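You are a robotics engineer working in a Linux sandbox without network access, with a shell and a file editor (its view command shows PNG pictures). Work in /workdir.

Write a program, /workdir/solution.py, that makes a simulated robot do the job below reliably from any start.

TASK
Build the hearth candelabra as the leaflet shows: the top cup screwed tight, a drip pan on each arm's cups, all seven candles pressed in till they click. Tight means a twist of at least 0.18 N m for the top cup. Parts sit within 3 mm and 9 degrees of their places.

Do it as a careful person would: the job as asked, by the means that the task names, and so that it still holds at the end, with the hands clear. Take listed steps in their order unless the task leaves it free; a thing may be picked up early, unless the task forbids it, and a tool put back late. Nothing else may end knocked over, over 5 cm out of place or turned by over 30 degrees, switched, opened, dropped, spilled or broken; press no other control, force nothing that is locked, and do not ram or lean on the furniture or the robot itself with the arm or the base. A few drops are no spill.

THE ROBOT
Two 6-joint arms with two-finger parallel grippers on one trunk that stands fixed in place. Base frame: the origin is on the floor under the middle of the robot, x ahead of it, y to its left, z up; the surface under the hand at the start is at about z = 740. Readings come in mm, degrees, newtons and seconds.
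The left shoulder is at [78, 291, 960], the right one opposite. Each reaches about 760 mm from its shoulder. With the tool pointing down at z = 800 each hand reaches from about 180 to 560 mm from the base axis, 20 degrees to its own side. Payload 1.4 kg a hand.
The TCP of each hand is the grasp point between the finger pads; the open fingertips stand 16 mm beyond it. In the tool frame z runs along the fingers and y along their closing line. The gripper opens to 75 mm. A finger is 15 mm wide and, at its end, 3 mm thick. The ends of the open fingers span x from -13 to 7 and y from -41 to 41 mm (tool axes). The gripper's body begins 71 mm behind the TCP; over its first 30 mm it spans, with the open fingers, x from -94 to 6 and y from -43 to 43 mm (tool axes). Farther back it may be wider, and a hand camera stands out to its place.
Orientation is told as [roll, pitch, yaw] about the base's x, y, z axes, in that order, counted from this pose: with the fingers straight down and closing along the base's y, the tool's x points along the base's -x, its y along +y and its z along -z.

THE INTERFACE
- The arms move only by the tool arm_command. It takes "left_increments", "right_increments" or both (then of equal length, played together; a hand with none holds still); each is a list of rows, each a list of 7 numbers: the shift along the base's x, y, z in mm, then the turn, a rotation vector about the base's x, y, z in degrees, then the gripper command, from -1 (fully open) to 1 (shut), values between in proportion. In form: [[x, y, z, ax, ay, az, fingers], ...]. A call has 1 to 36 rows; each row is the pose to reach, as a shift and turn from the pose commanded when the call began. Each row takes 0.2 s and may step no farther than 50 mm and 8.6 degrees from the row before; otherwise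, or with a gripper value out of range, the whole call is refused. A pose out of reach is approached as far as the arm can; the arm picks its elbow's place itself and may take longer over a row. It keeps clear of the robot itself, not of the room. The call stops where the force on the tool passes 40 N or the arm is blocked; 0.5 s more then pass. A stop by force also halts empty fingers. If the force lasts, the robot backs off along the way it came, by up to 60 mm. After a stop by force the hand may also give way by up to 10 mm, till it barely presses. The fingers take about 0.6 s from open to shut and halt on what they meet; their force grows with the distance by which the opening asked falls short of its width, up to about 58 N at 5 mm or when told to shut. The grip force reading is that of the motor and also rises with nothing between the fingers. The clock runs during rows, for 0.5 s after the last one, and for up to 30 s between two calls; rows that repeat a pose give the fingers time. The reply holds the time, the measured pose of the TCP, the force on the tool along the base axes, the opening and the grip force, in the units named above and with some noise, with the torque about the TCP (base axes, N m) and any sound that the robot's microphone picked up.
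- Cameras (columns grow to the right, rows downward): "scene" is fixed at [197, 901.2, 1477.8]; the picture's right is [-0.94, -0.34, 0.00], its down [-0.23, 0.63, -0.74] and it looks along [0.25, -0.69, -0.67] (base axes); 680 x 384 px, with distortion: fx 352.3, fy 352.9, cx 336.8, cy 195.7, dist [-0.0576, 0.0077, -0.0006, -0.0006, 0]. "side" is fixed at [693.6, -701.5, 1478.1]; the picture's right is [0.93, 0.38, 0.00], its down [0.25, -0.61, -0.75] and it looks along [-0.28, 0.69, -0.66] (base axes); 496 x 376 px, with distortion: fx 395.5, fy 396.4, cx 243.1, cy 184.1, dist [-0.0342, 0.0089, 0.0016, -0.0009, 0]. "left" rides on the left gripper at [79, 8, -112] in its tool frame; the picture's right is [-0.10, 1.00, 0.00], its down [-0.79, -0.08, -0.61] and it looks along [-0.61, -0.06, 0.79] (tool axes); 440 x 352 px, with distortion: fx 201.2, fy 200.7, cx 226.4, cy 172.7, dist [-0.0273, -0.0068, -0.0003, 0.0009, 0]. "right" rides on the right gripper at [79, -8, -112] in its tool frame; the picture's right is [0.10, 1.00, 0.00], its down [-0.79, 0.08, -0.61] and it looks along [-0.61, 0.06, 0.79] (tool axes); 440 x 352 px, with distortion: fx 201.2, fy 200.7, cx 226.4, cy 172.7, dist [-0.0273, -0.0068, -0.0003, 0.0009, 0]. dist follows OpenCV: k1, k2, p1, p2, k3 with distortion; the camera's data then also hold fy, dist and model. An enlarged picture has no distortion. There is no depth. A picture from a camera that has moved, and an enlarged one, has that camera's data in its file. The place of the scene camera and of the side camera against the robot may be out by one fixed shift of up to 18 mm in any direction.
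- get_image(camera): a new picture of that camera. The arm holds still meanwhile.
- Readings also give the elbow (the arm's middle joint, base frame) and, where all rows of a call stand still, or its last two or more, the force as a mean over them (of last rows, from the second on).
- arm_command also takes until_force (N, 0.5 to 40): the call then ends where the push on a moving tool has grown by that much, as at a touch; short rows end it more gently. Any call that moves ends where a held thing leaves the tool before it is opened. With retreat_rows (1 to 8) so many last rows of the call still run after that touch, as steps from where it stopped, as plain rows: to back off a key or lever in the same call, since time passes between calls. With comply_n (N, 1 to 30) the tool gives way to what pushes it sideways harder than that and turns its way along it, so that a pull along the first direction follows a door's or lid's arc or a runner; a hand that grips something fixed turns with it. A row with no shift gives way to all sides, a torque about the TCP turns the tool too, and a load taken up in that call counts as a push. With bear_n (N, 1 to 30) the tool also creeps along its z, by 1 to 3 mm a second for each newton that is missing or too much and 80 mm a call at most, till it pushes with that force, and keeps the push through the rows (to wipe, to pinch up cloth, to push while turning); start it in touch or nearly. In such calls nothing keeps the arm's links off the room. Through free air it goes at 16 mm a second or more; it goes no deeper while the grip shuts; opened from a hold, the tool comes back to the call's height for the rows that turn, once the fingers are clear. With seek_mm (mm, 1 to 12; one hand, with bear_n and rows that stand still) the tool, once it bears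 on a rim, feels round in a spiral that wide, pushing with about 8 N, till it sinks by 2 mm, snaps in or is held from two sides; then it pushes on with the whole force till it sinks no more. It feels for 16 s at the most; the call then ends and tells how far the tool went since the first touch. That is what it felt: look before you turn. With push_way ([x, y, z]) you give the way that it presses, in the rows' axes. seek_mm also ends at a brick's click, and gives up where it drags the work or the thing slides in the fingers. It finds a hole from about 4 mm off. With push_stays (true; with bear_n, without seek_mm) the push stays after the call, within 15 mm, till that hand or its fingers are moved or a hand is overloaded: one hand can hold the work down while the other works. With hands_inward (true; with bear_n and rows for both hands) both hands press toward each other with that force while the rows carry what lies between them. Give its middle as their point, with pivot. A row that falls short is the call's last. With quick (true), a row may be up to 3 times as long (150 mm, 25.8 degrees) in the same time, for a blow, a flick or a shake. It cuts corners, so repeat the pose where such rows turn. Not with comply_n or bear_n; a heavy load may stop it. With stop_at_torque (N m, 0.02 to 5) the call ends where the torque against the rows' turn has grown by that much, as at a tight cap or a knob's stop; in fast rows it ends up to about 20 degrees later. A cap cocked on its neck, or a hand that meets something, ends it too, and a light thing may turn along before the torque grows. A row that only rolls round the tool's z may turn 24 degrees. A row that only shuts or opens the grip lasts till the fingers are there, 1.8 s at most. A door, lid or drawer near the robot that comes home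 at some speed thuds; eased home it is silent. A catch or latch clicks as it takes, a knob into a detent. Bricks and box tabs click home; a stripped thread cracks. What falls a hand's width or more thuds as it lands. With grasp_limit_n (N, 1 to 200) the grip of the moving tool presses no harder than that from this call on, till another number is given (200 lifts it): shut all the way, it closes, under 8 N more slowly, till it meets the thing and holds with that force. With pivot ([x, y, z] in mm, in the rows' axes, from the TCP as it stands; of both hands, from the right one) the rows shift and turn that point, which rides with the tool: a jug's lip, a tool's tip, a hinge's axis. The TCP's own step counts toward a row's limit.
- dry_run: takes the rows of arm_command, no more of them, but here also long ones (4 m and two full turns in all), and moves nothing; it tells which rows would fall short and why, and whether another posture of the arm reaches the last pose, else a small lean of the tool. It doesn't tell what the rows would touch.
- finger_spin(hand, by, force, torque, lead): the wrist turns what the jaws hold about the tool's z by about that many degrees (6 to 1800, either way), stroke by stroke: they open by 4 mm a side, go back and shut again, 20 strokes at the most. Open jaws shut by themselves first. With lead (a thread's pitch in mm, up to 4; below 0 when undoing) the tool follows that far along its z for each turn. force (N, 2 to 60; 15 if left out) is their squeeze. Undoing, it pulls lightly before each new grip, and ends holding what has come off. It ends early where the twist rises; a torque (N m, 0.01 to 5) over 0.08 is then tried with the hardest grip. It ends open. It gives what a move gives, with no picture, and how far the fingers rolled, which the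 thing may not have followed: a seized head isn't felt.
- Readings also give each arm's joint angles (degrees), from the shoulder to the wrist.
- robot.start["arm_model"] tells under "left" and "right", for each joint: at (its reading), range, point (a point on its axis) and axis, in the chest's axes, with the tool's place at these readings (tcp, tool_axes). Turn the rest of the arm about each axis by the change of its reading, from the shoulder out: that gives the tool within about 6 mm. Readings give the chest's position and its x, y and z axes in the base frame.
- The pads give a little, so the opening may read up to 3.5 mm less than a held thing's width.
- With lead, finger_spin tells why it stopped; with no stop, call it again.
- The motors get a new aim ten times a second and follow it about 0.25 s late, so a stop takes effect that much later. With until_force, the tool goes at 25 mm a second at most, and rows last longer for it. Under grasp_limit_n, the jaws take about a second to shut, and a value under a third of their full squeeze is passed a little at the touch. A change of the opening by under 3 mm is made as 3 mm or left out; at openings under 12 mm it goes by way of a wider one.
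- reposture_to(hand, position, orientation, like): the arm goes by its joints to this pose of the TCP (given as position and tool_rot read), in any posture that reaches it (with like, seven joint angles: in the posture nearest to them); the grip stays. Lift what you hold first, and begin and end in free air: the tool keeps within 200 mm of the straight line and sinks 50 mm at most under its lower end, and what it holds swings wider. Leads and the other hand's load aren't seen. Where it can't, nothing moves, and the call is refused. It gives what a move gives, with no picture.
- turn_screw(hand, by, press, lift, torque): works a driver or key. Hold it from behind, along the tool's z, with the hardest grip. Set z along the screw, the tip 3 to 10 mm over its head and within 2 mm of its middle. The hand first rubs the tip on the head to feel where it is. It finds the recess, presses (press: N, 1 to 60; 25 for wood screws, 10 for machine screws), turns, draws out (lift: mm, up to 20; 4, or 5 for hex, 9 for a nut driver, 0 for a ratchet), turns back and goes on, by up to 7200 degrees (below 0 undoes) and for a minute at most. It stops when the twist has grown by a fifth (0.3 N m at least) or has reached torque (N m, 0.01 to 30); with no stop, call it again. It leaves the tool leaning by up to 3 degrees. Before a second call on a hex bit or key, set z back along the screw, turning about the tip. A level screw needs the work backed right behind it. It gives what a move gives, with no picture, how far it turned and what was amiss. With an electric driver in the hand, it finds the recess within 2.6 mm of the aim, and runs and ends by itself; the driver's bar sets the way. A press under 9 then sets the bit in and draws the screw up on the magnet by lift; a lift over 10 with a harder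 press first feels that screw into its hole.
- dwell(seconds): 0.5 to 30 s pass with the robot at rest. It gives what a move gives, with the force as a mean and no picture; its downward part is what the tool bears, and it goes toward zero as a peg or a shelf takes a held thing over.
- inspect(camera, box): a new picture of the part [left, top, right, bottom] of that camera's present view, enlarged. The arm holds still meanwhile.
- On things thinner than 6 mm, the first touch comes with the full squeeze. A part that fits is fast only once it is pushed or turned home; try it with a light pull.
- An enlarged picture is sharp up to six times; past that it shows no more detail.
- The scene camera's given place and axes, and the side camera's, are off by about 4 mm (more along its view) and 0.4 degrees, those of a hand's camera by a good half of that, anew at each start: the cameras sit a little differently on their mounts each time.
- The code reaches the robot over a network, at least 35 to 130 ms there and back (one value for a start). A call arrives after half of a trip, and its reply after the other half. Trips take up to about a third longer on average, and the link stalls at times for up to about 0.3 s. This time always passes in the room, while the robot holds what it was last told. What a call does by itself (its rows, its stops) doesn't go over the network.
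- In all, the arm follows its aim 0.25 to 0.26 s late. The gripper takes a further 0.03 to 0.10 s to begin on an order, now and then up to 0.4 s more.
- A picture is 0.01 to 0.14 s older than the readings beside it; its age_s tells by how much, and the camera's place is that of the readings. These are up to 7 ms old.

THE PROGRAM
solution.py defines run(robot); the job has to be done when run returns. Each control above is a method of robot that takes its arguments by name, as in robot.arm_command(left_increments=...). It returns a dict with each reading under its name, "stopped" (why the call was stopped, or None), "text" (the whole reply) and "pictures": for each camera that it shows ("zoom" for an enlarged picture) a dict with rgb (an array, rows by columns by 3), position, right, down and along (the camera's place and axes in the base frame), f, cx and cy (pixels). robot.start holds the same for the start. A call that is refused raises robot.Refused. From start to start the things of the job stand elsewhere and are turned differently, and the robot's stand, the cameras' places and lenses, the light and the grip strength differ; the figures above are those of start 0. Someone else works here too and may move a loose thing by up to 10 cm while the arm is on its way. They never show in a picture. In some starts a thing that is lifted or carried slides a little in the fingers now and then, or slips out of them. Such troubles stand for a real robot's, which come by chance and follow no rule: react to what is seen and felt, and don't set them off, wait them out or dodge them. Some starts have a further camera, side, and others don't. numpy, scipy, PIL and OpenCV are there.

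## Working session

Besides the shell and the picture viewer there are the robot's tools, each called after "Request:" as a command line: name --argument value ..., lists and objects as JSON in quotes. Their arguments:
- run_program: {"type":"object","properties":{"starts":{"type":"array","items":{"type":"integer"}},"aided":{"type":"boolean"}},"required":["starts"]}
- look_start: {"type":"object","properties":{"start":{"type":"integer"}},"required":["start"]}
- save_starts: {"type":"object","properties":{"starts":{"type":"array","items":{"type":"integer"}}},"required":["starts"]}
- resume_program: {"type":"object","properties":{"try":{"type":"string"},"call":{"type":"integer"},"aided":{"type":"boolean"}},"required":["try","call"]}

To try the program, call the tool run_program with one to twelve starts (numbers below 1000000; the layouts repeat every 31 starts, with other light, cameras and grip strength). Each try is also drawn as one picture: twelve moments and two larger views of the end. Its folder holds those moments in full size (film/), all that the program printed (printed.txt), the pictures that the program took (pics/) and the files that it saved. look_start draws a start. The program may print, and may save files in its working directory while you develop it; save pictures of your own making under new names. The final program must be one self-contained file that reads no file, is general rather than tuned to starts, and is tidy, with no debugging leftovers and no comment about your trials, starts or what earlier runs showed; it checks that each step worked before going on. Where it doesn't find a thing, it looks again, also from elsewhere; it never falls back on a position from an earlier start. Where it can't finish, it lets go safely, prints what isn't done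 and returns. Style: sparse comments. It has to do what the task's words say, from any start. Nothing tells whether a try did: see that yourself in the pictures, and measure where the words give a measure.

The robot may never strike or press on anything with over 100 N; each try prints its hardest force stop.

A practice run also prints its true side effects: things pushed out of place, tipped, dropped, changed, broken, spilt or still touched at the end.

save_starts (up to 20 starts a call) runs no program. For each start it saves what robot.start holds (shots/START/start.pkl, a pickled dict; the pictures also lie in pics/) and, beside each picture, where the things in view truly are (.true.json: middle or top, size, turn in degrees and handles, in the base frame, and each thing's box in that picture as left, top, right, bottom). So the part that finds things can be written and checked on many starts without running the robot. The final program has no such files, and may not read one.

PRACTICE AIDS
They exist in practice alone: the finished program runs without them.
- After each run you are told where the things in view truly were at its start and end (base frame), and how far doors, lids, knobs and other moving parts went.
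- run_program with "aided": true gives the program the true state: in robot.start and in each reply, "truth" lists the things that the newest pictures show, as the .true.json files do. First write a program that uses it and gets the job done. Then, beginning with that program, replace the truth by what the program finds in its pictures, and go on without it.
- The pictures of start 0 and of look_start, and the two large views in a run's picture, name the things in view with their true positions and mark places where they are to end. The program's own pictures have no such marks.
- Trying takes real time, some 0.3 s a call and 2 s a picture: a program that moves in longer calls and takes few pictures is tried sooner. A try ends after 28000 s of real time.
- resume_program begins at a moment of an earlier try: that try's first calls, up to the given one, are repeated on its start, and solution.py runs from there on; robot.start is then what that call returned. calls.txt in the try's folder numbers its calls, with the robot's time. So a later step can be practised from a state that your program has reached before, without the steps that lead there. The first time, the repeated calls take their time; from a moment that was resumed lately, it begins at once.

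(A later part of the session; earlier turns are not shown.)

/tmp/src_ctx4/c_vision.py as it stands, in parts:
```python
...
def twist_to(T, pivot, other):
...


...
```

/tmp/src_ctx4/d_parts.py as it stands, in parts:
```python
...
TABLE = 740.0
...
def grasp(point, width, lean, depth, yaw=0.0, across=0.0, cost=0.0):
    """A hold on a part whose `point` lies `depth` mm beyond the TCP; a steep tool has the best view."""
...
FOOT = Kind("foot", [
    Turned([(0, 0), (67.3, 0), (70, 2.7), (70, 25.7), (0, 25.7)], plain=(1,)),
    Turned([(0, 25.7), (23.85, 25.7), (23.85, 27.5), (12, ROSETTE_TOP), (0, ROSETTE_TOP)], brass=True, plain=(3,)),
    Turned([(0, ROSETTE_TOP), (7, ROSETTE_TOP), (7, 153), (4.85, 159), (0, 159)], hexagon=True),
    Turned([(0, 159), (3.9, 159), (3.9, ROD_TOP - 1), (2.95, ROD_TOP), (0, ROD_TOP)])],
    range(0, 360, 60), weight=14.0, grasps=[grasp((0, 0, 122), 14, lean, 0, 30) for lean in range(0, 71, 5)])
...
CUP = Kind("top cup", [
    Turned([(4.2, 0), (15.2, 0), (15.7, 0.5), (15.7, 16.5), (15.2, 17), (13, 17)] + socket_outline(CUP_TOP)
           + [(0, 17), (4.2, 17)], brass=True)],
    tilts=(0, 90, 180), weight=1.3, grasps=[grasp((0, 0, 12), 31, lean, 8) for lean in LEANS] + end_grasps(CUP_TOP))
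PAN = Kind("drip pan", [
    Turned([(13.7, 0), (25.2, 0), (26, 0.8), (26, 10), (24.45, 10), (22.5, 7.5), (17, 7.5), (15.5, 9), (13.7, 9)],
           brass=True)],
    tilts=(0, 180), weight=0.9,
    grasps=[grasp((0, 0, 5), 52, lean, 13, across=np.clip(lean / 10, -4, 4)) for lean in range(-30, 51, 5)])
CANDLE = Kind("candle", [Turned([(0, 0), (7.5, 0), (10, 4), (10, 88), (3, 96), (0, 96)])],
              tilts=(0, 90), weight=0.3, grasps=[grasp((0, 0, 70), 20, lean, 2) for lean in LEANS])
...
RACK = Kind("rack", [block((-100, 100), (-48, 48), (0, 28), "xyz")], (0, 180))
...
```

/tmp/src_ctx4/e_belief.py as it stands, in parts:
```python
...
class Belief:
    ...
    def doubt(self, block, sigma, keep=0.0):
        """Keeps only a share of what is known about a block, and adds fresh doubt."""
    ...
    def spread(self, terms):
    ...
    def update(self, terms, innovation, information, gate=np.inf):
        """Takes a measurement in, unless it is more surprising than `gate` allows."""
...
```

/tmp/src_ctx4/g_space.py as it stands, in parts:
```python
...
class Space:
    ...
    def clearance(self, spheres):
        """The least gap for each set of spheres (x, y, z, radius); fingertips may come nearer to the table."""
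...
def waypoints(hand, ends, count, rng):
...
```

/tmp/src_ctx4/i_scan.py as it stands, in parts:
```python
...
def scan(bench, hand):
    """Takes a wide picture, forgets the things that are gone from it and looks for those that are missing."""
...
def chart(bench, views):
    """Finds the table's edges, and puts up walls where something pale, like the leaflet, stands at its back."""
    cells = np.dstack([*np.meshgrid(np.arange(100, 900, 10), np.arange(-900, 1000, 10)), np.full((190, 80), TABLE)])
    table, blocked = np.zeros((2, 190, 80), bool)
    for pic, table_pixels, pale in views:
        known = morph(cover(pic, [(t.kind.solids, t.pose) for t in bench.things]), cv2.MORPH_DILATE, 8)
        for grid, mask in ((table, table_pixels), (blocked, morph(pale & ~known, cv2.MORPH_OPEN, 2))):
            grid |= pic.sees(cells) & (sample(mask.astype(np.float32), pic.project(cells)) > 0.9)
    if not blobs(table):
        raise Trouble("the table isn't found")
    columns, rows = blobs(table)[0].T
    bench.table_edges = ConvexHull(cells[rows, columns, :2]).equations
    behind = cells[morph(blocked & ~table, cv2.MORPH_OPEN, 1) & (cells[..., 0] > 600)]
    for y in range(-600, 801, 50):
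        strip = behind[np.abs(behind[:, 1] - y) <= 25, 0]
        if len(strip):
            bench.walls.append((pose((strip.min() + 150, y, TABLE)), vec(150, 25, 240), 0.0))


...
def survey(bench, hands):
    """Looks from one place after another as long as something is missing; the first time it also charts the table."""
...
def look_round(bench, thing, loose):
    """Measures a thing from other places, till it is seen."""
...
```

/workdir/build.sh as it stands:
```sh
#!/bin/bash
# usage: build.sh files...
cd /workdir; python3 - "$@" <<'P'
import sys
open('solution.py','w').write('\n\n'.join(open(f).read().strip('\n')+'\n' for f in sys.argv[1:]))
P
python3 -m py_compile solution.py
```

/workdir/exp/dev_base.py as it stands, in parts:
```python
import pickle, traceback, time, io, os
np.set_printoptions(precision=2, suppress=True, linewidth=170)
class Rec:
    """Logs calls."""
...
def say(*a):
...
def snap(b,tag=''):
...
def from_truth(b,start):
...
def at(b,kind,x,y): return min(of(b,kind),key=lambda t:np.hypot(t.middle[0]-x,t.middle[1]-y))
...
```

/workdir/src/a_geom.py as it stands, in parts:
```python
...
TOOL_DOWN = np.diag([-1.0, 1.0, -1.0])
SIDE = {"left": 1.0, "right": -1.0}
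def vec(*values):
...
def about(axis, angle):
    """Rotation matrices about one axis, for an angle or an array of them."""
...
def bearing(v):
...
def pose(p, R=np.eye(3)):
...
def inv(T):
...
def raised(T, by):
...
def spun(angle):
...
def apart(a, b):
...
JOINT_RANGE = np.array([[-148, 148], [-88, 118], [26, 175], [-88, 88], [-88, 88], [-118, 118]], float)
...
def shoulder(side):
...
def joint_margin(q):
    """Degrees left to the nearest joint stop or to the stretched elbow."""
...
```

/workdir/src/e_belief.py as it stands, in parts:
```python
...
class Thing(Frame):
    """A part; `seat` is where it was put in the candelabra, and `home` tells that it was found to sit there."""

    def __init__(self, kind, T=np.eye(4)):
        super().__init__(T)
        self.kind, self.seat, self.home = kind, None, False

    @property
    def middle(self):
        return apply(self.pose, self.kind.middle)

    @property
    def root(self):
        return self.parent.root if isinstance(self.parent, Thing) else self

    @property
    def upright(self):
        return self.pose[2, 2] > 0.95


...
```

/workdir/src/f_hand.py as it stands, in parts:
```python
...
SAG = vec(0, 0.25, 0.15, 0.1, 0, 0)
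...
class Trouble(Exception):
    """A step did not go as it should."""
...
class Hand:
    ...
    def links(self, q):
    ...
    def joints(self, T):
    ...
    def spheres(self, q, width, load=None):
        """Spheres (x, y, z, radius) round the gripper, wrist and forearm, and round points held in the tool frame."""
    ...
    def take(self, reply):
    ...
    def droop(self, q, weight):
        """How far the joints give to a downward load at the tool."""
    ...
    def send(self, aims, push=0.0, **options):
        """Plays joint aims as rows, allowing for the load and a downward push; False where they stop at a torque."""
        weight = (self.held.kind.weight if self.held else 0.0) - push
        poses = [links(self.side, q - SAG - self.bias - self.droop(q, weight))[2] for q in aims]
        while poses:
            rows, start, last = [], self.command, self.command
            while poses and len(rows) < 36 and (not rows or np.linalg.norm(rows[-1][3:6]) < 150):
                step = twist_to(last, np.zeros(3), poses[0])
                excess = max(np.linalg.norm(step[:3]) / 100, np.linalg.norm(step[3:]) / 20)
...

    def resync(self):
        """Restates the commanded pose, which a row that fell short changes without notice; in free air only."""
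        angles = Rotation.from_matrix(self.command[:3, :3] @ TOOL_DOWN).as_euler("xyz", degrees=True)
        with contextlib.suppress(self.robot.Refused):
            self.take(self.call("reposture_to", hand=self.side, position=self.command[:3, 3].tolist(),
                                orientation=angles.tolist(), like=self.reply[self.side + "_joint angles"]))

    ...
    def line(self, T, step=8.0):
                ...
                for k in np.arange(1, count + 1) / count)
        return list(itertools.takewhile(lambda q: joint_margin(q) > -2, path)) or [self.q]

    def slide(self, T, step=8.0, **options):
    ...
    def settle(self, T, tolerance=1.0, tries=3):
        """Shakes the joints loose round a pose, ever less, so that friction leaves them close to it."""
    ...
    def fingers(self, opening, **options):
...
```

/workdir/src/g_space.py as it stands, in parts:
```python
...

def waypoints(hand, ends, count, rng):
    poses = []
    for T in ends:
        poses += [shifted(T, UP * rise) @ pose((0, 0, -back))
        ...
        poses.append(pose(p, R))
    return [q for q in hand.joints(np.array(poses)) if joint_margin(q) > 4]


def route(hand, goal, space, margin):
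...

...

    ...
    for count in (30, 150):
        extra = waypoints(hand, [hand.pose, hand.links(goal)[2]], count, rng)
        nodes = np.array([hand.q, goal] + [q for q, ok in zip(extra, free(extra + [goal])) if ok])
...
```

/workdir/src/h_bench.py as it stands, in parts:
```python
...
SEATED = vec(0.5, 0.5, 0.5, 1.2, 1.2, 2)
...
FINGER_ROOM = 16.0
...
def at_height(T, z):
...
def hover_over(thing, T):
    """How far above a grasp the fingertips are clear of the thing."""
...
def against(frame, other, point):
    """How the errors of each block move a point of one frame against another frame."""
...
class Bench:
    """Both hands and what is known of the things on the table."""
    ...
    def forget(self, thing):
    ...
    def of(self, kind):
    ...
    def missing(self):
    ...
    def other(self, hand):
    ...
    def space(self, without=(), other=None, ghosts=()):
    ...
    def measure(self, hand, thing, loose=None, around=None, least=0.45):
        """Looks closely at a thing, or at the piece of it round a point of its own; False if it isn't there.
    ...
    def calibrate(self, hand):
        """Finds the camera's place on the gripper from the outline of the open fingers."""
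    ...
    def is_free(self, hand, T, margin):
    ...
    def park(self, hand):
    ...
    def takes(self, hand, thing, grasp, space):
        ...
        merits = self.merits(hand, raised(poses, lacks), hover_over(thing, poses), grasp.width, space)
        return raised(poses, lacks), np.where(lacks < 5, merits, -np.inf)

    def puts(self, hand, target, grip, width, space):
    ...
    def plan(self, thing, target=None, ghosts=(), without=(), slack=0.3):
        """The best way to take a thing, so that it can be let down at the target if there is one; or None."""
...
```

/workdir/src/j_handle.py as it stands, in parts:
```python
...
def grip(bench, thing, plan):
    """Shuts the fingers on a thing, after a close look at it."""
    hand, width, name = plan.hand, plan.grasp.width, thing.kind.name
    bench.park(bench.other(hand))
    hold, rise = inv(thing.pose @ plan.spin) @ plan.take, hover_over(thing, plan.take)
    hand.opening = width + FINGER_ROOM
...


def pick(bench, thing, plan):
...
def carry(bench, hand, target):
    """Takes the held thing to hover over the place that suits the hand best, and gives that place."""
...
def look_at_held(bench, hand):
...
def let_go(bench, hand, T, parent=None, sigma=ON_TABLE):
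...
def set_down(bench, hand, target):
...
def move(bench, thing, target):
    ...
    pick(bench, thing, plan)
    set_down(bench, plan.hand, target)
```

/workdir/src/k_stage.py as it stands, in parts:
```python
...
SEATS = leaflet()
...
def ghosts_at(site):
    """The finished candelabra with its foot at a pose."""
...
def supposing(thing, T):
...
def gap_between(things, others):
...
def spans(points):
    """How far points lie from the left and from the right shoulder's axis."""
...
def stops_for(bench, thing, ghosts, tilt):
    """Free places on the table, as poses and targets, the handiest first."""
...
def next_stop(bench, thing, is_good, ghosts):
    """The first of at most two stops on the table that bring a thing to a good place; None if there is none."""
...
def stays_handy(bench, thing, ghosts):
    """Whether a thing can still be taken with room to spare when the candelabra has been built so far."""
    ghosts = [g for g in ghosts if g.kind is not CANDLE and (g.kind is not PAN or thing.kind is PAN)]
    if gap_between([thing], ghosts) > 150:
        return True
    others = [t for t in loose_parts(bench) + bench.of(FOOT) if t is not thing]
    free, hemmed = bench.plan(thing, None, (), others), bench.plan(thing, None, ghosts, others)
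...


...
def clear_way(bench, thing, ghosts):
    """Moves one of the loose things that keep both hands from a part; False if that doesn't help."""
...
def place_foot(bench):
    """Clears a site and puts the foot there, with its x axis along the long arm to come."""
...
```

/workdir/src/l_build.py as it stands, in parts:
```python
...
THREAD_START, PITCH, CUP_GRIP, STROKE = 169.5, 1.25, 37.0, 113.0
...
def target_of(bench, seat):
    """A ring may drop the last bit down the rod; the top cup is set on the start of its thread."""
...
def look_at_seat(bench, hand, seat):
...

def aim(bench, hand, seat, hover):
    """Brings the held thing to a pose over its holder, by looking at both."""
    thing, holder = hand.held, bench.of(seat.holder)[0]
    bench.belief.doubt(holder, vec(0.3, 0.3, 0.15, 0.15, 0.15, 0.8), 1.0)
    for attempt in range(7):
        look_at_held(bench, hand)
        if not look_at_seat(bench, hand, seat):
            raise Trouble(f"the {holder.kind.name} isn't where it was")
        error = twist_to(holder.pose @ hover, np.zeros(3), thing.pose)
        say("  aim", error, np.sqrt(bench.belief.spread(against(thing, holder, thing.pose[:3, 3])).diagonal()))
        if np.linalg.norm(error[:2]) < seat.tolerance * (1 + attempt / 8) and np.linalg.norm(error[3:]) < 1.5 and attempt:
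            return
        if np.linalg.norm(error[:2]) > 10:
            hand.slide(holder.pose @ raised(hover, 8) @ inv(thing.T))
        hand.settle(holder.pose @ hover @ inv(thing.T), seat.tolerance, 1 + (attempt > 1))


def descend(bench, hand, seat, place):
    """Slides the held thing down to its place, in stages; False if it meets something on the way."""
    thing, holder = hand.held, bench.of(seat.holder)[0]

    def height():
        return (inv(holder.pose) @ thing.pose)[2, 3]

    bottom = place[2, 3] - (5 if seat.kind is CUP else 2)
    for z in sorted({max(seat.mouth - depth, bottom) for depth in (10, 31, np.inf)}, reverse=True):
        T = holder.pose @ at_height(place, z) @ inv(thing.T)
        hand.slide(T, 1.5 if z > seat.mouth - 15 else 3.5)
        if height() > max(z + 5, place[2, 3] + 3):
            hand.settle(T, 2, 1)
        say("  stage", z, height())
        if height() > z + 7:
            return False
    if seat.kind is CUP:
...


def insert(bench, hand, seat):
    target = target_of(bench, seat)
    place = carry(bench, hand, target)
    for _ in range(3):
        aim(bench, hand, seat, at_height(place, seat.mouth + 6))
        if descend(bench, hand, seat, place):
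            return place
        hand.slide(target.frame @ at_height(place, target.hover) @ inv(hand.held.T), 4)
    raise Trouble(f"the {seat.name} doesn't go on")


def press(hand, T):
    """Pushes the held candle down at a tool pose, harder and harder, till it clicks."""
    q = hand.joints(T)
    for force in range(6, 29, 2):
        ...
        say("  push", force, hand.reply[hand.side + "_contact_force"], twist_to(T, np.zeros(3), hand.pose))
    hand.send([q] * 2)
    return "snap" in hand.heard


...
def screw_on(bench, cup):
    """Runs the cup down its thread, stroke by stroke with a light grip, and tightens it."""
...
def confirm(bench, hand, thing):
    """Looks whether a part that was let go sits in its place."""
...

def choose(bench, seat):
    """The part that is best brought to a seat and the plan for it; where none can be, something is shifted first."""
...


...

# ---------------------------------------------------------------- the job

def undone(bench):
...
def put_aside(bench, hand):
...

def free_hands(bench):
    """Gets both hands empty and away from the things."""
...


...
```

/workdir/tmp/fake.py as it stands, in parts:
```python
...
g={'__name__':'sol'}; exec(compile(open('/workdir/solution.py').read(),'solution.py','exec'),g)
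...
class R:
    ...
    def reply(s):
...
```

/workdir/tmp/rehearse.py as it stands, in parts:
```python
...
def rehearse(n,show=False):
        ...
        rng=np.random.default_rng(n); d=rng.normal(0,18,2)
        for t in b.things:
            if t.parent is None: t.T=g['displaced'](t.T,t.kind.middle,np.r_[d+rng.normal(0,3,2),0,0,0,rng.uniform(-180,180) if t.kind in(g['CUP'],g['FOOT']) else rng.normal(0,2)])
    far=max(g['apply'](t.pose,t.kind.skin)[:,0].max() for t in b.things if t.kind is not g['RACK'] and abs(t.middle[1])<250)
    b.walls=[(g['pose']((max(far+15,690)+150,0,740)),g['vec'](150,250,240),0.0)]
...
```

View /workdir/tmp/a.png

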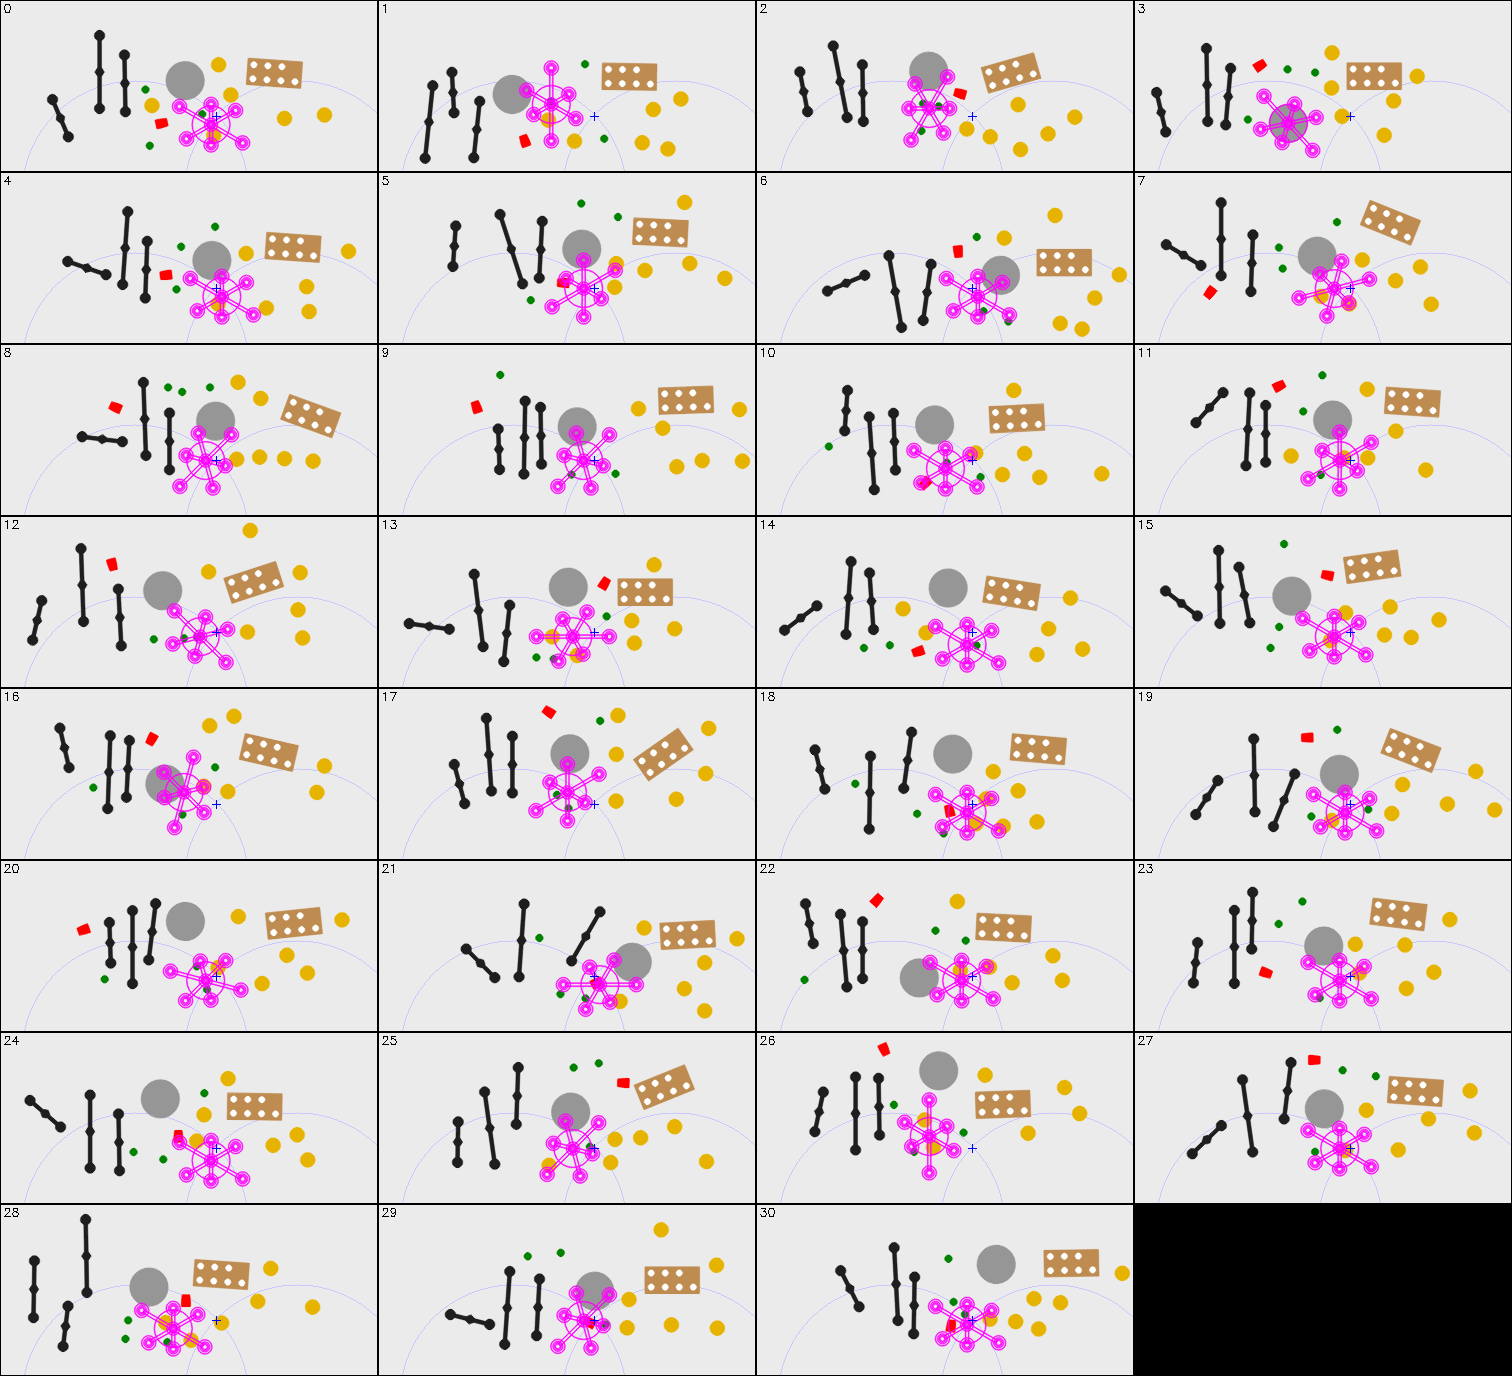

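```bash
cd /workdir && cat > tmp/why.py <<'E'
import sys; sys.path.insert(0,'/workdir/tmp')
import fake; g=fake.g; globals().update({k:v for k,v in g.items() if not k.startswith('__')})
for n,kind,x,y in ((17,CUP,690,170),(27,CUP,675,130),(26,CUP,720,330),(12,PAN,725,-125)):
    r=fake.R(n); g['REC']=Rec(r); b=Bench(g['REC']); from_truth(b,n); t=at(b,kind,x,y)
    print(n,t.middle,bearing(t.pose[:3,2]),spans(t.middle),[round(bearing(t.middle-shoulder(s))) for s in SIDE])
    for name,without in (('all',[]),('no loose',[u for u in b.things if u is not t and u.kind is not RACK]),('none',[u for u in b.things if u is not t])):
        p=b.plan(t,without=without,slack=0)
        print('  ',name,p and (round(p.merit,2),p.hand.side,p.grasp.width,round(p.grasp.cost,2),p.hand.joints(p.take).round(),np.degrees(np.arccos(-p.take[2,2])).round()))
E
python3 tmp/why.py
```

```text
17 [693.  169.  755.7] 57.00000000000001 [646.41 787.81] [-12, 37]
   all (np.float64(-4.4), 'left', 41.0, 4.0, array([ -9.,  76.,  39.,  25., -16., -19.]), np.float64(42.0))
   no loose (np.float64(-4.4), 'left', 41.0, 4.0, array([ -9.,  76.,  39.,  25., -16., -19.]), np.float64(42.0))
   none (np.float64(-4.4), 'left', 41.0, 4.0, array([ -9.,  76.,  39.,  25., -16., -19.]), np.float64(42.0))
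27 [678.  134.  755.7] -91.0 [639.91 755.17] [-15, 35]
   all (np.float64(-4.44), 'left', 41.0, 4.0, array([-17.,  72.,  49.,  18.,  11.,  12.]), np.float64(42.0))
   no loose (np.float64(-4.28), 'left', 41.0, 4.0, array([-17.,  72.,  49.,  18.,  11.,  12.]), np.float64(42.0))
   none (np.float64(-4.28), 'left', 41.0, 4.0, array([-17.,  72.,  49.,  18.,  11.,  12.]), np.float64(42.0))
26 [717.  327.  755.7] -156.0 [657.55 908.17] [2, 44]
   all (np.float64(-2.08), 'left', 31, 1.78, array([-1., 75., 47., 11., 19., 17.]), np.float64(50.0))
   no loose (np.float64(-2.08), 'left', 31, 1.78, array([-1., 75., 47., 11., 19., 17.]), np.float64(50.0))
   none (np.float64(-2.08), 'left', 31, 1.78, array([-1., 75., 47., 11., 19., 17.]), np.float64(50.0))
12 [ 728. -125.  745.] 0.0 [791.74 690.54] [-32, 15]
   all None
   no loose None
   none (np.float64(-3.31), 'right', 52, 2.78, array([15., 81., 35., 14., -2., -1.]), np.float64(50.0))
```

```bash
cd /workdir && cat > tmp/why.py <<'E'
import sys; sys.path.insert(0,'/workdir/tmp')
import rehearse,fake; g=fake.g; globals().update({k:v for k,v in g.items() if not k.startswith('__')})
n=int(sys.argv[1]); rehearse.rehearse(n); b=fake.R.bench
if n==23:
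    for h in b.hands: print(h.side,h.pose[:3,3],h.q,b.space(other=b.other(h)).clearance(h.spheres(h.q,h.width)))
    print(open('/tmp/fake/notes23.txt').read()[-900:])
else:
    t=b.of(CUP)[0]; target=target_of(b,SEATS[6]); ghosts=ghosts_at(b.of(FOOT)[0].pose)
    ups=[]
    for T,stop in stops_for(b,t,ghosts,0):
        with supposing(t,T): p=b.plan(t,target)
        print('up',T[:3,3],p and (p.hand.side,round(p.merit,1))); ups.append(stop)
    for i,(T,stop) in enumerate(stops_for(b,t,ghosts,90)):
        p=b.plan(t,stop)
        with supposing(t,T): q=[b.plan(t,s) for s in ups[:6]] if p else []
        print('lie',T[:3,3],round(bearing(T[:3,2])),p and round(p.merit,1),[x and round(float(x.merit),1) for x in q])
        if i>20: break
E
export OMP_NUM_THREADS=1 OPENBLAS_NUM_THREADS=1; python3 tmp/why.py 27 2>&1 | cut -c1-200 > tmp/w1.txt & python3 tmp/why.py 23 2>&1 | cut -c1-200; wait; cat tmp/w1.txt
```

```text
23 Stopped: there is no free way. Not done: drip pan on the long arm, drip pan on the long ar [335.  40.] 60 moves 3 [] [(-2.44, 'top cup', '1.78'), (-2.01, 'sleeve 3', '1.36')] {' there is no free wa
left [250. 520. 990.] [ 49.21  -0.11 101.68  63.87  -3.64 -13.75] 40.0
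right [ 250. -520.  990.] [-49.21  -0.11 101.68  63.87   3.64  13.75] 40.0
54 w 54.00
[171 0s]     slide l [335.  40. 968.] err [-0.  0.  0.  0. -0.  0.] F [ 0.  1. -0.]
[171 0s]   seated top cup [ 0. -0.  0.] 1.00
[171 0s] FIT drip pan on the long arm [470. -18. 745.] left -0.33 0.00
[171 0s] TROUBLE there is no free way
[171 0s] FIT drip pan on the long arm [470. -18. 745.] left -0.33 0.00
[171 0s] TROUBLE there is no free way
[171 0s] FIT drip pan on the long arm [470. -18. 745.] left -0.33 0.00
[171 0s] TROUBLE there is no free way
[171 0s] FIT drip pan on the long arm [470. -18. 745.] left -0.33 0.00
[171 0s] TROUBLE there is no free way
[171 0s] FIT drip pan on the long arm [470. -18. 745.] left -0.33 0.00
[171 0s] TROUBLE there is no free way
[171 0s] FIT drip pan on the long arm [470. -18. 745.] left -0.33 0.00
[171 0s] TROUBLE there is no free way
[174 0s]     resync l
[174 0s]     travel l [250. 520. 990.] err [-0.  0.  0. -0.  0.  0.] F [ 0.  1. -0.]
27 Stopped: no top cup can be brought to its place. Not done: top cup, drip pan on the long a [350.  40.] 60 moves 3 [] [(-2.38, 'sleeve 3', '1.78'), (-2.29, 'sleeve 2', '1.00')] {' no top cup can be 
up [400. 280. 740.] ('left', np.float64(-0.3))
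up [400. 340. 740.] ('left', np.float64(-0.3))
up [380. 420. 740.] ('left', np.float64(-0.3))
up [340. 500. 740.] ('left', np.float64(-0.3))
up [440. 380. 740.] ('left', np.float64(-0.3))
up [460. 260. 740.] ('left', np.float64(-0.3))
up [460. 320. 740.] ('left', np.float64(-0.3))
up [360. 240. 740.] ('left', np.float64(-0.3))
up [320. 560. 740.] ('left', np.float64(-0.3))
up [400. 480. 740.] ('left', np.float64(-0.3))
up [340. 380. 740.] ('left', np.float64(-0.3))
up [320. 440. 740.] ('left', np.float64(-0.3))
up [340. 300. 740.] ('left', np.float64(-0.3))
up [ 320. -520.  740.] ('right', np.float64(-0.4))
up [440. 440. 740.] ('left', np.float64(-0.3))
up [380. 540. 740.] ('left', np.float64(-0.3))
lie [379.54 281.2  755.7 ] -3 None []
lie [420.46 278.8  755.7 ] 177 None []
lie [383.55 267.77 755.7 ] 37 None []
lie [385.1  294.08 755.7 ] -43 None []
lie [414.9  265.92 755.7 ] 137 None []
lie [416.45 292.23 755.7 ] -143 None []
lie [398.8  259.54 755.7 ] 87 None []
lie [401.2  300.46 755.7 ] -93 None []
lie [379.64 337.6  755.7 ] 7 None []
lie [420.36 342.4  755.7 ] -173 None []
lie [385.94 325.08 755.7 ] 47 None []
lie [382.86 351.25 755.7 ] -33 None []
lie [417.14 328.75 755.7 ] 147 None []
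lie [414.06 354.92 755.7 ] -133 None []
lie [402.4  319.64 755.7 ] 97 None []
lie [397.6  360.36 755.7 ] -83 None []
lie [360.81 412.8  755.7 ] 21 None []
lie [399.19 427.2  755.7 ] -159 None []
lie [369.92 402.15 755.7 ] 61 None []
lie [360.67 426.82 755.7 ] -19 None []
lie [399.33 413.18 755.7 ] 161 None []
lie [390.08 437.85 755.7 ] -119 None []
```

```bash
cd /workdir && cat > tmp/sub.py <<'E'
def sub(f,a,b,n=1):
    s=open(f).read(); assert s.count(a)>=1,(f,a); open(f,'w').write(s.replace(a,b) if n==0 else s.replace(a,b,n))
def cut(f,a,b,new):
    s=open(f).read(); i=s.index(a); j=s.index(b,i+1) if b else len(s); open(f,'w').write(s[:i]+new+s[j:])
E
python3 - <<'P'
import sys; sys.path.insert(0,'tmp'); from sub import *
sub('src/f_hand.py',"        poses = [links(self.side, q - SAG - self.bias - self.droop(q, weight))[2] for q in aims]",
"        aims = np.clip([q - SAG - self.bias - self.droop(q, weight) for q in aims], *JOINT_RANGE.T)\n        poses = list(links(self.side, aims)[2])")
sub('src/f_hand.py',"joint_margin(q) > -2, path)","joint_margin(q) > -0.5, path)")
sub('src/f_hand.py',"""        angles = Rotation.from_matrix(self.command[:3, :3] @ TOOL_DOWN).as_euler("xyz", degrees=True)
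        with contextlib.suppress(self.robot.Refused):
            self.take(""","""        angles = Rotation.from_matrix(self.command[:3, :3] @ TOOL_DOWN).as_euler("xyz", degrees=True)
        with contextlib.suppress(self.robot.Refused):
            self.take(""")
sub('src/g_space.py',"""def waypoints(hand, ends, count, rng):
    poses = []
""","""def waypoints(hand, goal, count, rng):
    ends, poses = [hand.pose, hand.links(goal)[2]], []
""")
sub('src/g_space.py',"    return [q for q in hand.joints(np.array(poses)) if joint_margin(q) > 4]",
"    lifted = [q - vec(0, up, 0, 0, 0, 0) for q in (hand.q, goal) for up in (5, 12, 24)]\n    return [q for q in [*lifted, *hand.joints(np.array(poses))] if joint_margin(q) > 3]")
sub('src/g_space.py',"waypoints(hand, [hand.pose, hand.links(goal)[2]], count, rng)","waypoints(hand, goal, count, rng)")
sub('src/e_belief.py','''    """A part; `seat` is where it was put in the candelabra, and `home` tells that it was found to sit there."""''',
'''    """A part; `seat` is where it was put in the candelabra, and `home` tells that it sits there as it should.

    `tries` lists the hands and tool turns with which it was taken up since it was last put down well."""''')
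sub('src/e_belief.py',"self.kind, self.seat, self.home = kind, None, False","self.kind, self.seat, self.home, self.tries = kind, None, False, []")
sub('src/h_bench.py',"""        return raised(poses, lacks), np.where(lacks < 5, merits, -np.inf)
""","""        for tried, R in thing.tries:
            merits -= (tried is hand) * ((poses[:, :3, :3] * R).sum((1, 2)) > 2.9)
        return raised(poses, lacks), np.where(lacks < 5, merits, -np.inf)
""")
sub('src/h_bench.py',"SLID = ","MOVED = vec(40, 40, 0, 0, 0, 15)\nSLID = ")
sub('src/j_handle.py',"    bench.park(bench.other(hand))\n    hold,","    thing.tries.append((hand, plan.take[:3, :3]))\n    bench.park(bench.other(hand))\n    hold,")
sub('src/j_handle.py',"    set_down(bench, plan.hand, target)\n","    set_down(bench, plan.hand, target)\n    thing.tries.clear()\n")
sub('src/k_stage.py',"""    if gap_between([thing], ghosts) > 150:
        return True
""","")
f='src/l_build.py'
cut(f,'def aim(','def descend','''def aim(bench, hand, seat, hover):
    """Brings the held thing to a pose over its holder, by looking at both; False if the holder isn't seen."""
    thing, holder = hand.held, bench.of(seat.holder)[0]
    bench.belief.doubt(holder, vec(0.3, 0.3, 0.15, 0.15, 0.15, 0.8), 1.0)
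    for attempt in range(7):
        look_at_held(bench, hand)
        if not look_at_seat(bench, hand, seat):
            return False
        error = twist_to(holder.pose @ hover, np.zeros(3), thing.pose)
        say("  aim", error, np.sqrt(bench.belief.spread(against(thing, holder, thing.pose[:3, 3])).diagonal()))
        if np.linalg.norm(error[:2]) < seat.tolerance * (1 + attempt / 8) and np.linalg.norm(error[3:]) < 1.5 and attempt:
            break
        if np.linalg.norm(error[:2]) > 10:
            hand.slide(holder.pose @ raised(hover, 8) @ inv(thing.T))
        hand.settle(holder.pose @ hover @ inv(thing.T), seat.tolerance, 1 + (attempt > 1))
    return True


def find_foot(bench, hand):
    """Looks widely for the foot; a bare one that has been moved is to be placed anew."""
    foot = bench.of(FOOT)[0]
    before, bare = foot.pose, not any(t.seat for t in bench.things)
    hand.slide(raised(hand.pose, 50))
    if not bench.measure(hand, foot, {foot: MOVED}) and not look_round(bench, foot, {foot: MOVED}):
        if bare:
            bench.forget(foot)
        raise Trouble("the foot isn't where it was")
    if bare and apart(foot.pose, before) > 15:
        foot.home = False
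        raise Trouble("the foot has moved")


''')
cut(f,'def insert(','def press','''def insert(bench, hand, seat):
    target = target_of(bench, seat)
    for _ in range(3):
        place = carry(bench, hand, target)
        if not aim(bench, hand, seat, at_height(place, seat.mouth + 6)):
            find_foot(bench, hand)
        elif descend(bench, hand, seat, place):
            return place
        else:
            hand.slide(target.frame @ at_height(place, target.hover) @ inv(hand.held.T), 4)
    raise Trouble(f"the {seat.name} doesn't go on")


''')
sub(f,'''    hand.send([q] * 2)
    return "snap" in hand.heard
''','''    hand.send([q] * 2)
''')
cut(f,'def choose(','# ---------------------------------------------------------------- the job','''def release(bench, hand, seat, place):
    """Lets the held part go at its seat and lifts the hand off it. A candle has to have clicked; the cup is still loose."""
    thing, holder = hand.held, bench.of(seat.holder)[0]
    thing.seat, thing.home = seat, seat.kind is CANDLE and "snap" in hand.heard
    let_go(bench, hand, holder.pose @ at_height(place, THREAD_START if seat.kind is CUP else seat.z), holder, SEATED)
    hand.slide(raised(hand.pose, max(seat.mouth + 14 - place[2, 3], hover_over(thing, hand.pose))))
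    if thing.home:
        bench.measure(hand, thing)
    elif confirm(bench, hand, thing) and seat.kind not in (CUP, CANDLE):
        thing.home = True
    elif seat.kind is not CUP:
        raise Trouble(f"the {seat.name} isn't home")


def choose(bench, seat):
    """The part that is best brought to a seat and the plan for it; where none can be, something is shifted first."""
    target, ghosts = target_of(bench, seat), ghosts_at(bench.of(FOOT)[0].pose)

    def is_handy(thing):
        plan = bench.plan(thing, target)
        return plan is not None and plan.merit > (-1.5 - len(thing.tries) if seat.kind is CUP else -np.inf)

    for _ in range(8):
        parts = [t for t in bench.of(seat.kind) if t.seat is None]
        plans = [(bench.plan(t, target), t) for t in parts]
        best = max(((plan, t) for plan, t in plans if plan), key=lambda item: item[0].merit, default=None)
        if best and is_handy(best[1]):
            return best
        stops = ((t, next_stop(bench, t, functools.partial(is_handy, t), ghosts)) for t in parts)
        thing, stop = next(((t, stop) for t, stop in stops if stop), (None, None))
        if stop:
            move(bench, thing, stop)
        elif best:
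            return best
        elif not any(clear_way(bench, t, ghosts) for t in parts):
            break
    raise Trouble(f"no {seat.kind.name} can be brought to its place")


def nearest_place(target, thing):
    return min(target.places, key=lambda T: np.linalg.norm(twist_to(target.frame @ T, np.zeros(3), thing.pose)))


def fit_part(bench, seat):
    """Brings a part to its seat, or takes hold of the one that is there but isn't home, and puts it home."""
    target = target_of(bench, seat)
    thing = next((t for t in bench.things if t.seat is seat), None)
    if thing is None:
        plan, thing = choose(bench, seat)
        say("FIT", seat.name, thing.middle, plan.hand.side, plan.merit, plan.grasp.cost)
        pick(bench, thing, plan)
        place = insert(bench, plan.hand, seat)
    elif seat.kind is CUP:
        return screw_on(bench, thing)
    else:
        plan = bench.plan(thing, target)
        say("REFIT", seat.name, thing.T[:3, 3])
        if plan is None:
            raise Trouble(f"the {seat.name} isn't home and can't be reached")
        grip(bench, thing, plan)
        place = nearest_place(target, thing)
        plan.hand.settle(target.frame @ place @ inv(thing.T), 2, 1)
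    if seat.kind is CANDLE:
        press(plan.hand, target.frame @ place @ inv(thing.T))
    release(bench, plan.hand, seat, place)


''')
cut(f,'def free_hands(',None,'''def free_hand(bench, hand):
    """Gets a hand empty and away from the things; a part that is in its seat, or may have fallen into it, is left there."""
    thing, seat = hand.held, undone(bench)[0]
    if thing and thing.kind is seat.kind and bench.of(FOOT):
        target = target_of(bench, seat)
        place, local = nearest_place(target, thing), inv(target.frame) @ thing.pose
        if np.linalg.norm((local - place)[:2, 3]) < 8 and (hand.dropped or local[2, 3] < seat.mouth - 3):
            return release(bench, hand, seat, at_height(place, local[2, 3]))
    if hand.dropped:
        bench.forget(thing)
        hand.held = None
    if bench.space().clearance(hand.spheres(hand.q, hand.width)) < 15 or hand.held:
        if not hand.held:
            hand.fingers(max(hand.opening, hand.held_width + FINGER_ROOM))
        hand.slide(raised(hand.pose, 40))
    if hand.held:
        put_aside(bench, hand)


def next_step(bench):
    if bench.missing():
        hands = sorted(bench.hands, key=lambda hand: -hand.reply["t"])
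        if bench.table_edges is not None:
            if bench.is_free(hands[0], hands[0].pose, 10):
                hands[0].fingers(75)
            scan(bench, hands[0])
        survey(bench, hands)
    if FOOT in bench.missing() or RACK in bench.missing():
        raise Trouble("the foot or the rack isn't found")
    if not bench.of(FOOT)[0].home:
        place_foot(bench)
    else:
        fit_part(bench, undone(bench)[0])


def run(robot):
    bench = Bench(robot)
    for hand in bench.hands:
        bench.calibrate(hand)
    work(bench)


def work(bench):
    failures, trouble, robot = 0, None, bench.hands[0].robot
    while undone(bench) and failures < 8:
        try:
            for hand in bench.hands if failures else ():
                free_hand(bench, hand)
            if undone(bench):
                next_step(bench)
            failures = 0
            snap(bench)
        except (Trouble, robot.Refused) as error:
            failures, trouble = failures + 1, error
            say("TROUBLE", error)
    for tidy, hand in itertools.product([free_hand, Bench.park] if failures else [Bench.park], bench.hands):
        with contextlib.suppress(Trouble, robot.Refused):
            tidy(bench, hand)
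    if undone(bench):
        print(f"Stopped: {trouble}. Not done: {', '.join(seat.name for seat in undone(bench))}.")
    else:
        print("The candelabra is built.")
''')
sub(f,"    thing, seat = hand.held, undone(bench)[0]\n","    thing, seat = hand.held, [*undone(bench), SEATS[-1]][0]\n")
sub('exp/dev_base.py',"np.set_printoptions(","import warnings; warnings.simplefilter('ignore')\nnp.set_printoptions(")
P
./build.sh src/*.py exp/dev_base.py && export OMP_NUM_THREADS=1 OPENBLAS_NUM_THREADS=1 && time python3 tmp/rehearse.py 0 2 7 17 23 27 10 13 | sort -n | cut -c1-260
```

```text
0 The candelabra is built. [320.  20.] 60 moves 5 ['top cup'] [(-1.62, 'sleeve 1', '0.44'), (-1.49, 'long arm', '0.26')]  13s
2 The candelabra is built. [380. 160.] 150 moves 5 ['top cup'] [(-2.53, 'candle on the short arm', '2.25'), (-2.06, 'candle in the top cup', '1.78')]  13s
7 The candelabra is built. [350.  60.] 105 moves 5 ['top cup'] [(-2.94, 'long arm', '0.40'), (-2.66, 'candle in the top cup', '2.25')]  9s
10 The candelabra is built. [320. 100.] 60 moves 6 ['top cup', 'top cup', 'candle'] [(-1.69, 'drip pan on the short arm', '0.69'), (-1.64, 'sleeve 1', '0.44')]  15s
13 The candelabra is built. [335.  80.] 90 moves 7 ['top cup', 'top cup', 'candle'] [(-1.74, 'sleeve 3', '0.25'), (-1.64, 'candle on the short arm', '1.36')]  21s
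17 Stopped: no top cup can be brought to its place. Not done: top cup, drip pan on the long a [395. 100.] 120 moves 3 [] [(-2.8, 'sleeve 3', '2.25'), (-1.64, 'long arm', '0.26')] {' no top cup can be brought to its place'} 31s
23 The candelabra is built. [335.  40.] 60 moves 4 ['top cup'] [(-2.01, 'sleeve 3', '1.36'), (-1.67, 'candle on the long arm', '1.36')] {' there is no free way'} 12s
27 Stopped: no top cup can be brought to its place. Not done: top cup, drip pan on the long a [350.  40.] 60 moves 3 [] [(-2.38, 'sleeve 3', '1.78'), (-2.29, 'sleeve 2', '1.00')] {' no top cup can be brought to its place'} 47s
real	1m21.833s
user	2m38.623s
sys	0m1.034s
```

```bash
cd /workdir && cat > tmp/why.py <<'E'
import sys; sys.path.insert(0,'/workdir/tmp')
import fake; g=fake.g; globals().update({k:v for k,v in g.items() if not k.startswith('__')})
n=27; r=fake.R(n); g['REC']=Rec(r); b=Bench(g['REC']); from_truth(b,n); t=b.of(CUP)[0]
site=pose((350,40,740))@spun(60); ghosts=ghosts_at(site)
print(stays_handy(b,t,ghosts)); b.of(FOOT)[0].T=site
p=b.plan(t); print(p.merit,p.take.round(2)); hand=p.hand
grip_=inv(t.pose@p.spin)@p.take; print(grip_.round(2))
for i,(T,stop) in enumerate(stops_for(b,t,ghosts,90)):
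    m=b.puts(hand,stop,grip_,p.grasp.width,b.space([t])); P=stop.places@grip_; q=hand.joints(P)
    print(T[:3,3],m.max(),joint_margin(q).max(),b.space([t]).clearance(hand.spheres(q,57)).max())
    if i>5: break
E
python3 tmp/why.py
```

```text
True
-4.282328203204856 [[ -0.74   0.02   0.67 673.99]
 [  0.01   1.    -0.01 134.07]
 [ -0.67  -0.    -0.74 760.16]
 [  0.     0.     0.     1.  ]]
[[ 1.   0.  -0.   0. ]
 [-0.   0.   1.  -6. ]
 [-0.  -1.   0.  20.5]
 [ 0.   0.   0.   1. ]]
[339.68 262.71 755.7 ] -0.09603817425091199 53.15113525406087 20.176645210423885
[380.32 257.29 755.7 ] -0.09603817425091199 53.15113525406087 20.584529949043826
[342.69 249.01 755.7 ] -inf 16.46684187716832 20.176645210422976
[346.18 275.14 755.7 ] -0.05403711694528929 52.4226680029168 20.176645210422976
[373.82 244.86 755.7 ] -0.4694961367347674 16.466841877168306 20.584529949043826
[377.31 270.99 755.7 ] -0.054037116945289274 52.42266800291676 20.17664521042252
[357.29 239.68 755.7 ] -inf -62.0 20.584529949043826
```

```bash
cd /workdir && python3 - <<'P'
import sys; sys.path.insert(0,'tmp'); from sub import *
sub('src/i_scan.py',"bench.walls.append((pose((strip.min() + 150, y, TABLE)), vec(150, 25, 240), 0.0))","bench.walls.append((pose((strip.min(), y, TABLE), about(\"y\", 20)) @ pose((150, 0, 0)), vec(150, 25, 260), 0.0))")
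sub('src/i_scan.py',"and puts up walls where","and puts up sloping walls where")
cut('tmp/rehearse.py',"    far=max(","    before=","    e=b.table_edges[:,2]; b.walls=[(g['pose']((e[0]+470,(e[1]-e[2])/2+40,740),g['about']('y',20))@g['pose']((150,0,0)),g['vec'](150,190,260),0.0)]\n")
sub('tmp/rehearse.py',"        for t in b.things:\n            if t.parent is None: t.T=","        b.table_edges[:,2]-=b.table_edges[:,:2]@d\n        for t in b.things:\n            if t.parent is None: t.T=")
P
./build.sh src/*.py exp/dev_base.py && export OMP_NUM_THREADS=1 OPENBLAS_NUM_THREADS=1 && time python3 tmp/rehearse.py 17 27 26 8 | sort -n | cut -c1-260; (nohup python3 tmp/rehearse.py 0 124 > tmp/reh.txt 2>&1 &); sleep 3
```

```text
8 The candelabra is built. [350.  40.] 135 moves 4 ['top cup', 'top cup'] [(-2.39, 'sleeve 1', '0.44'), (-2.0, 'sleeve 3', '1.36')]  7s
17 The candelabra is built. [395. 100.] 120 moves 5 ['top cup', 'top cup'] [(-2.8, 'sleeve 3', '2.25'), (-2.53, 'candle on the short arm', '2.25')]  7s
26 The candelabra is built. [395. 160.] 0 moves 6 ['top cup'] [(-2.86, 'drip pan on the short arm', '1.78'), (-1.99, 'candle in the top cup', '1.36')]  8s
27 The candelabra is built. [350.  40.] 60 moves 5 ['top cup', 'top cup'] [(-2.38, 'sleeve 3', '1.78'), (-2.29, 'sleeve 2', '1.00')]  7s
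real	0m15.245s
user	0m28.851s
sys	0m0.247s
```

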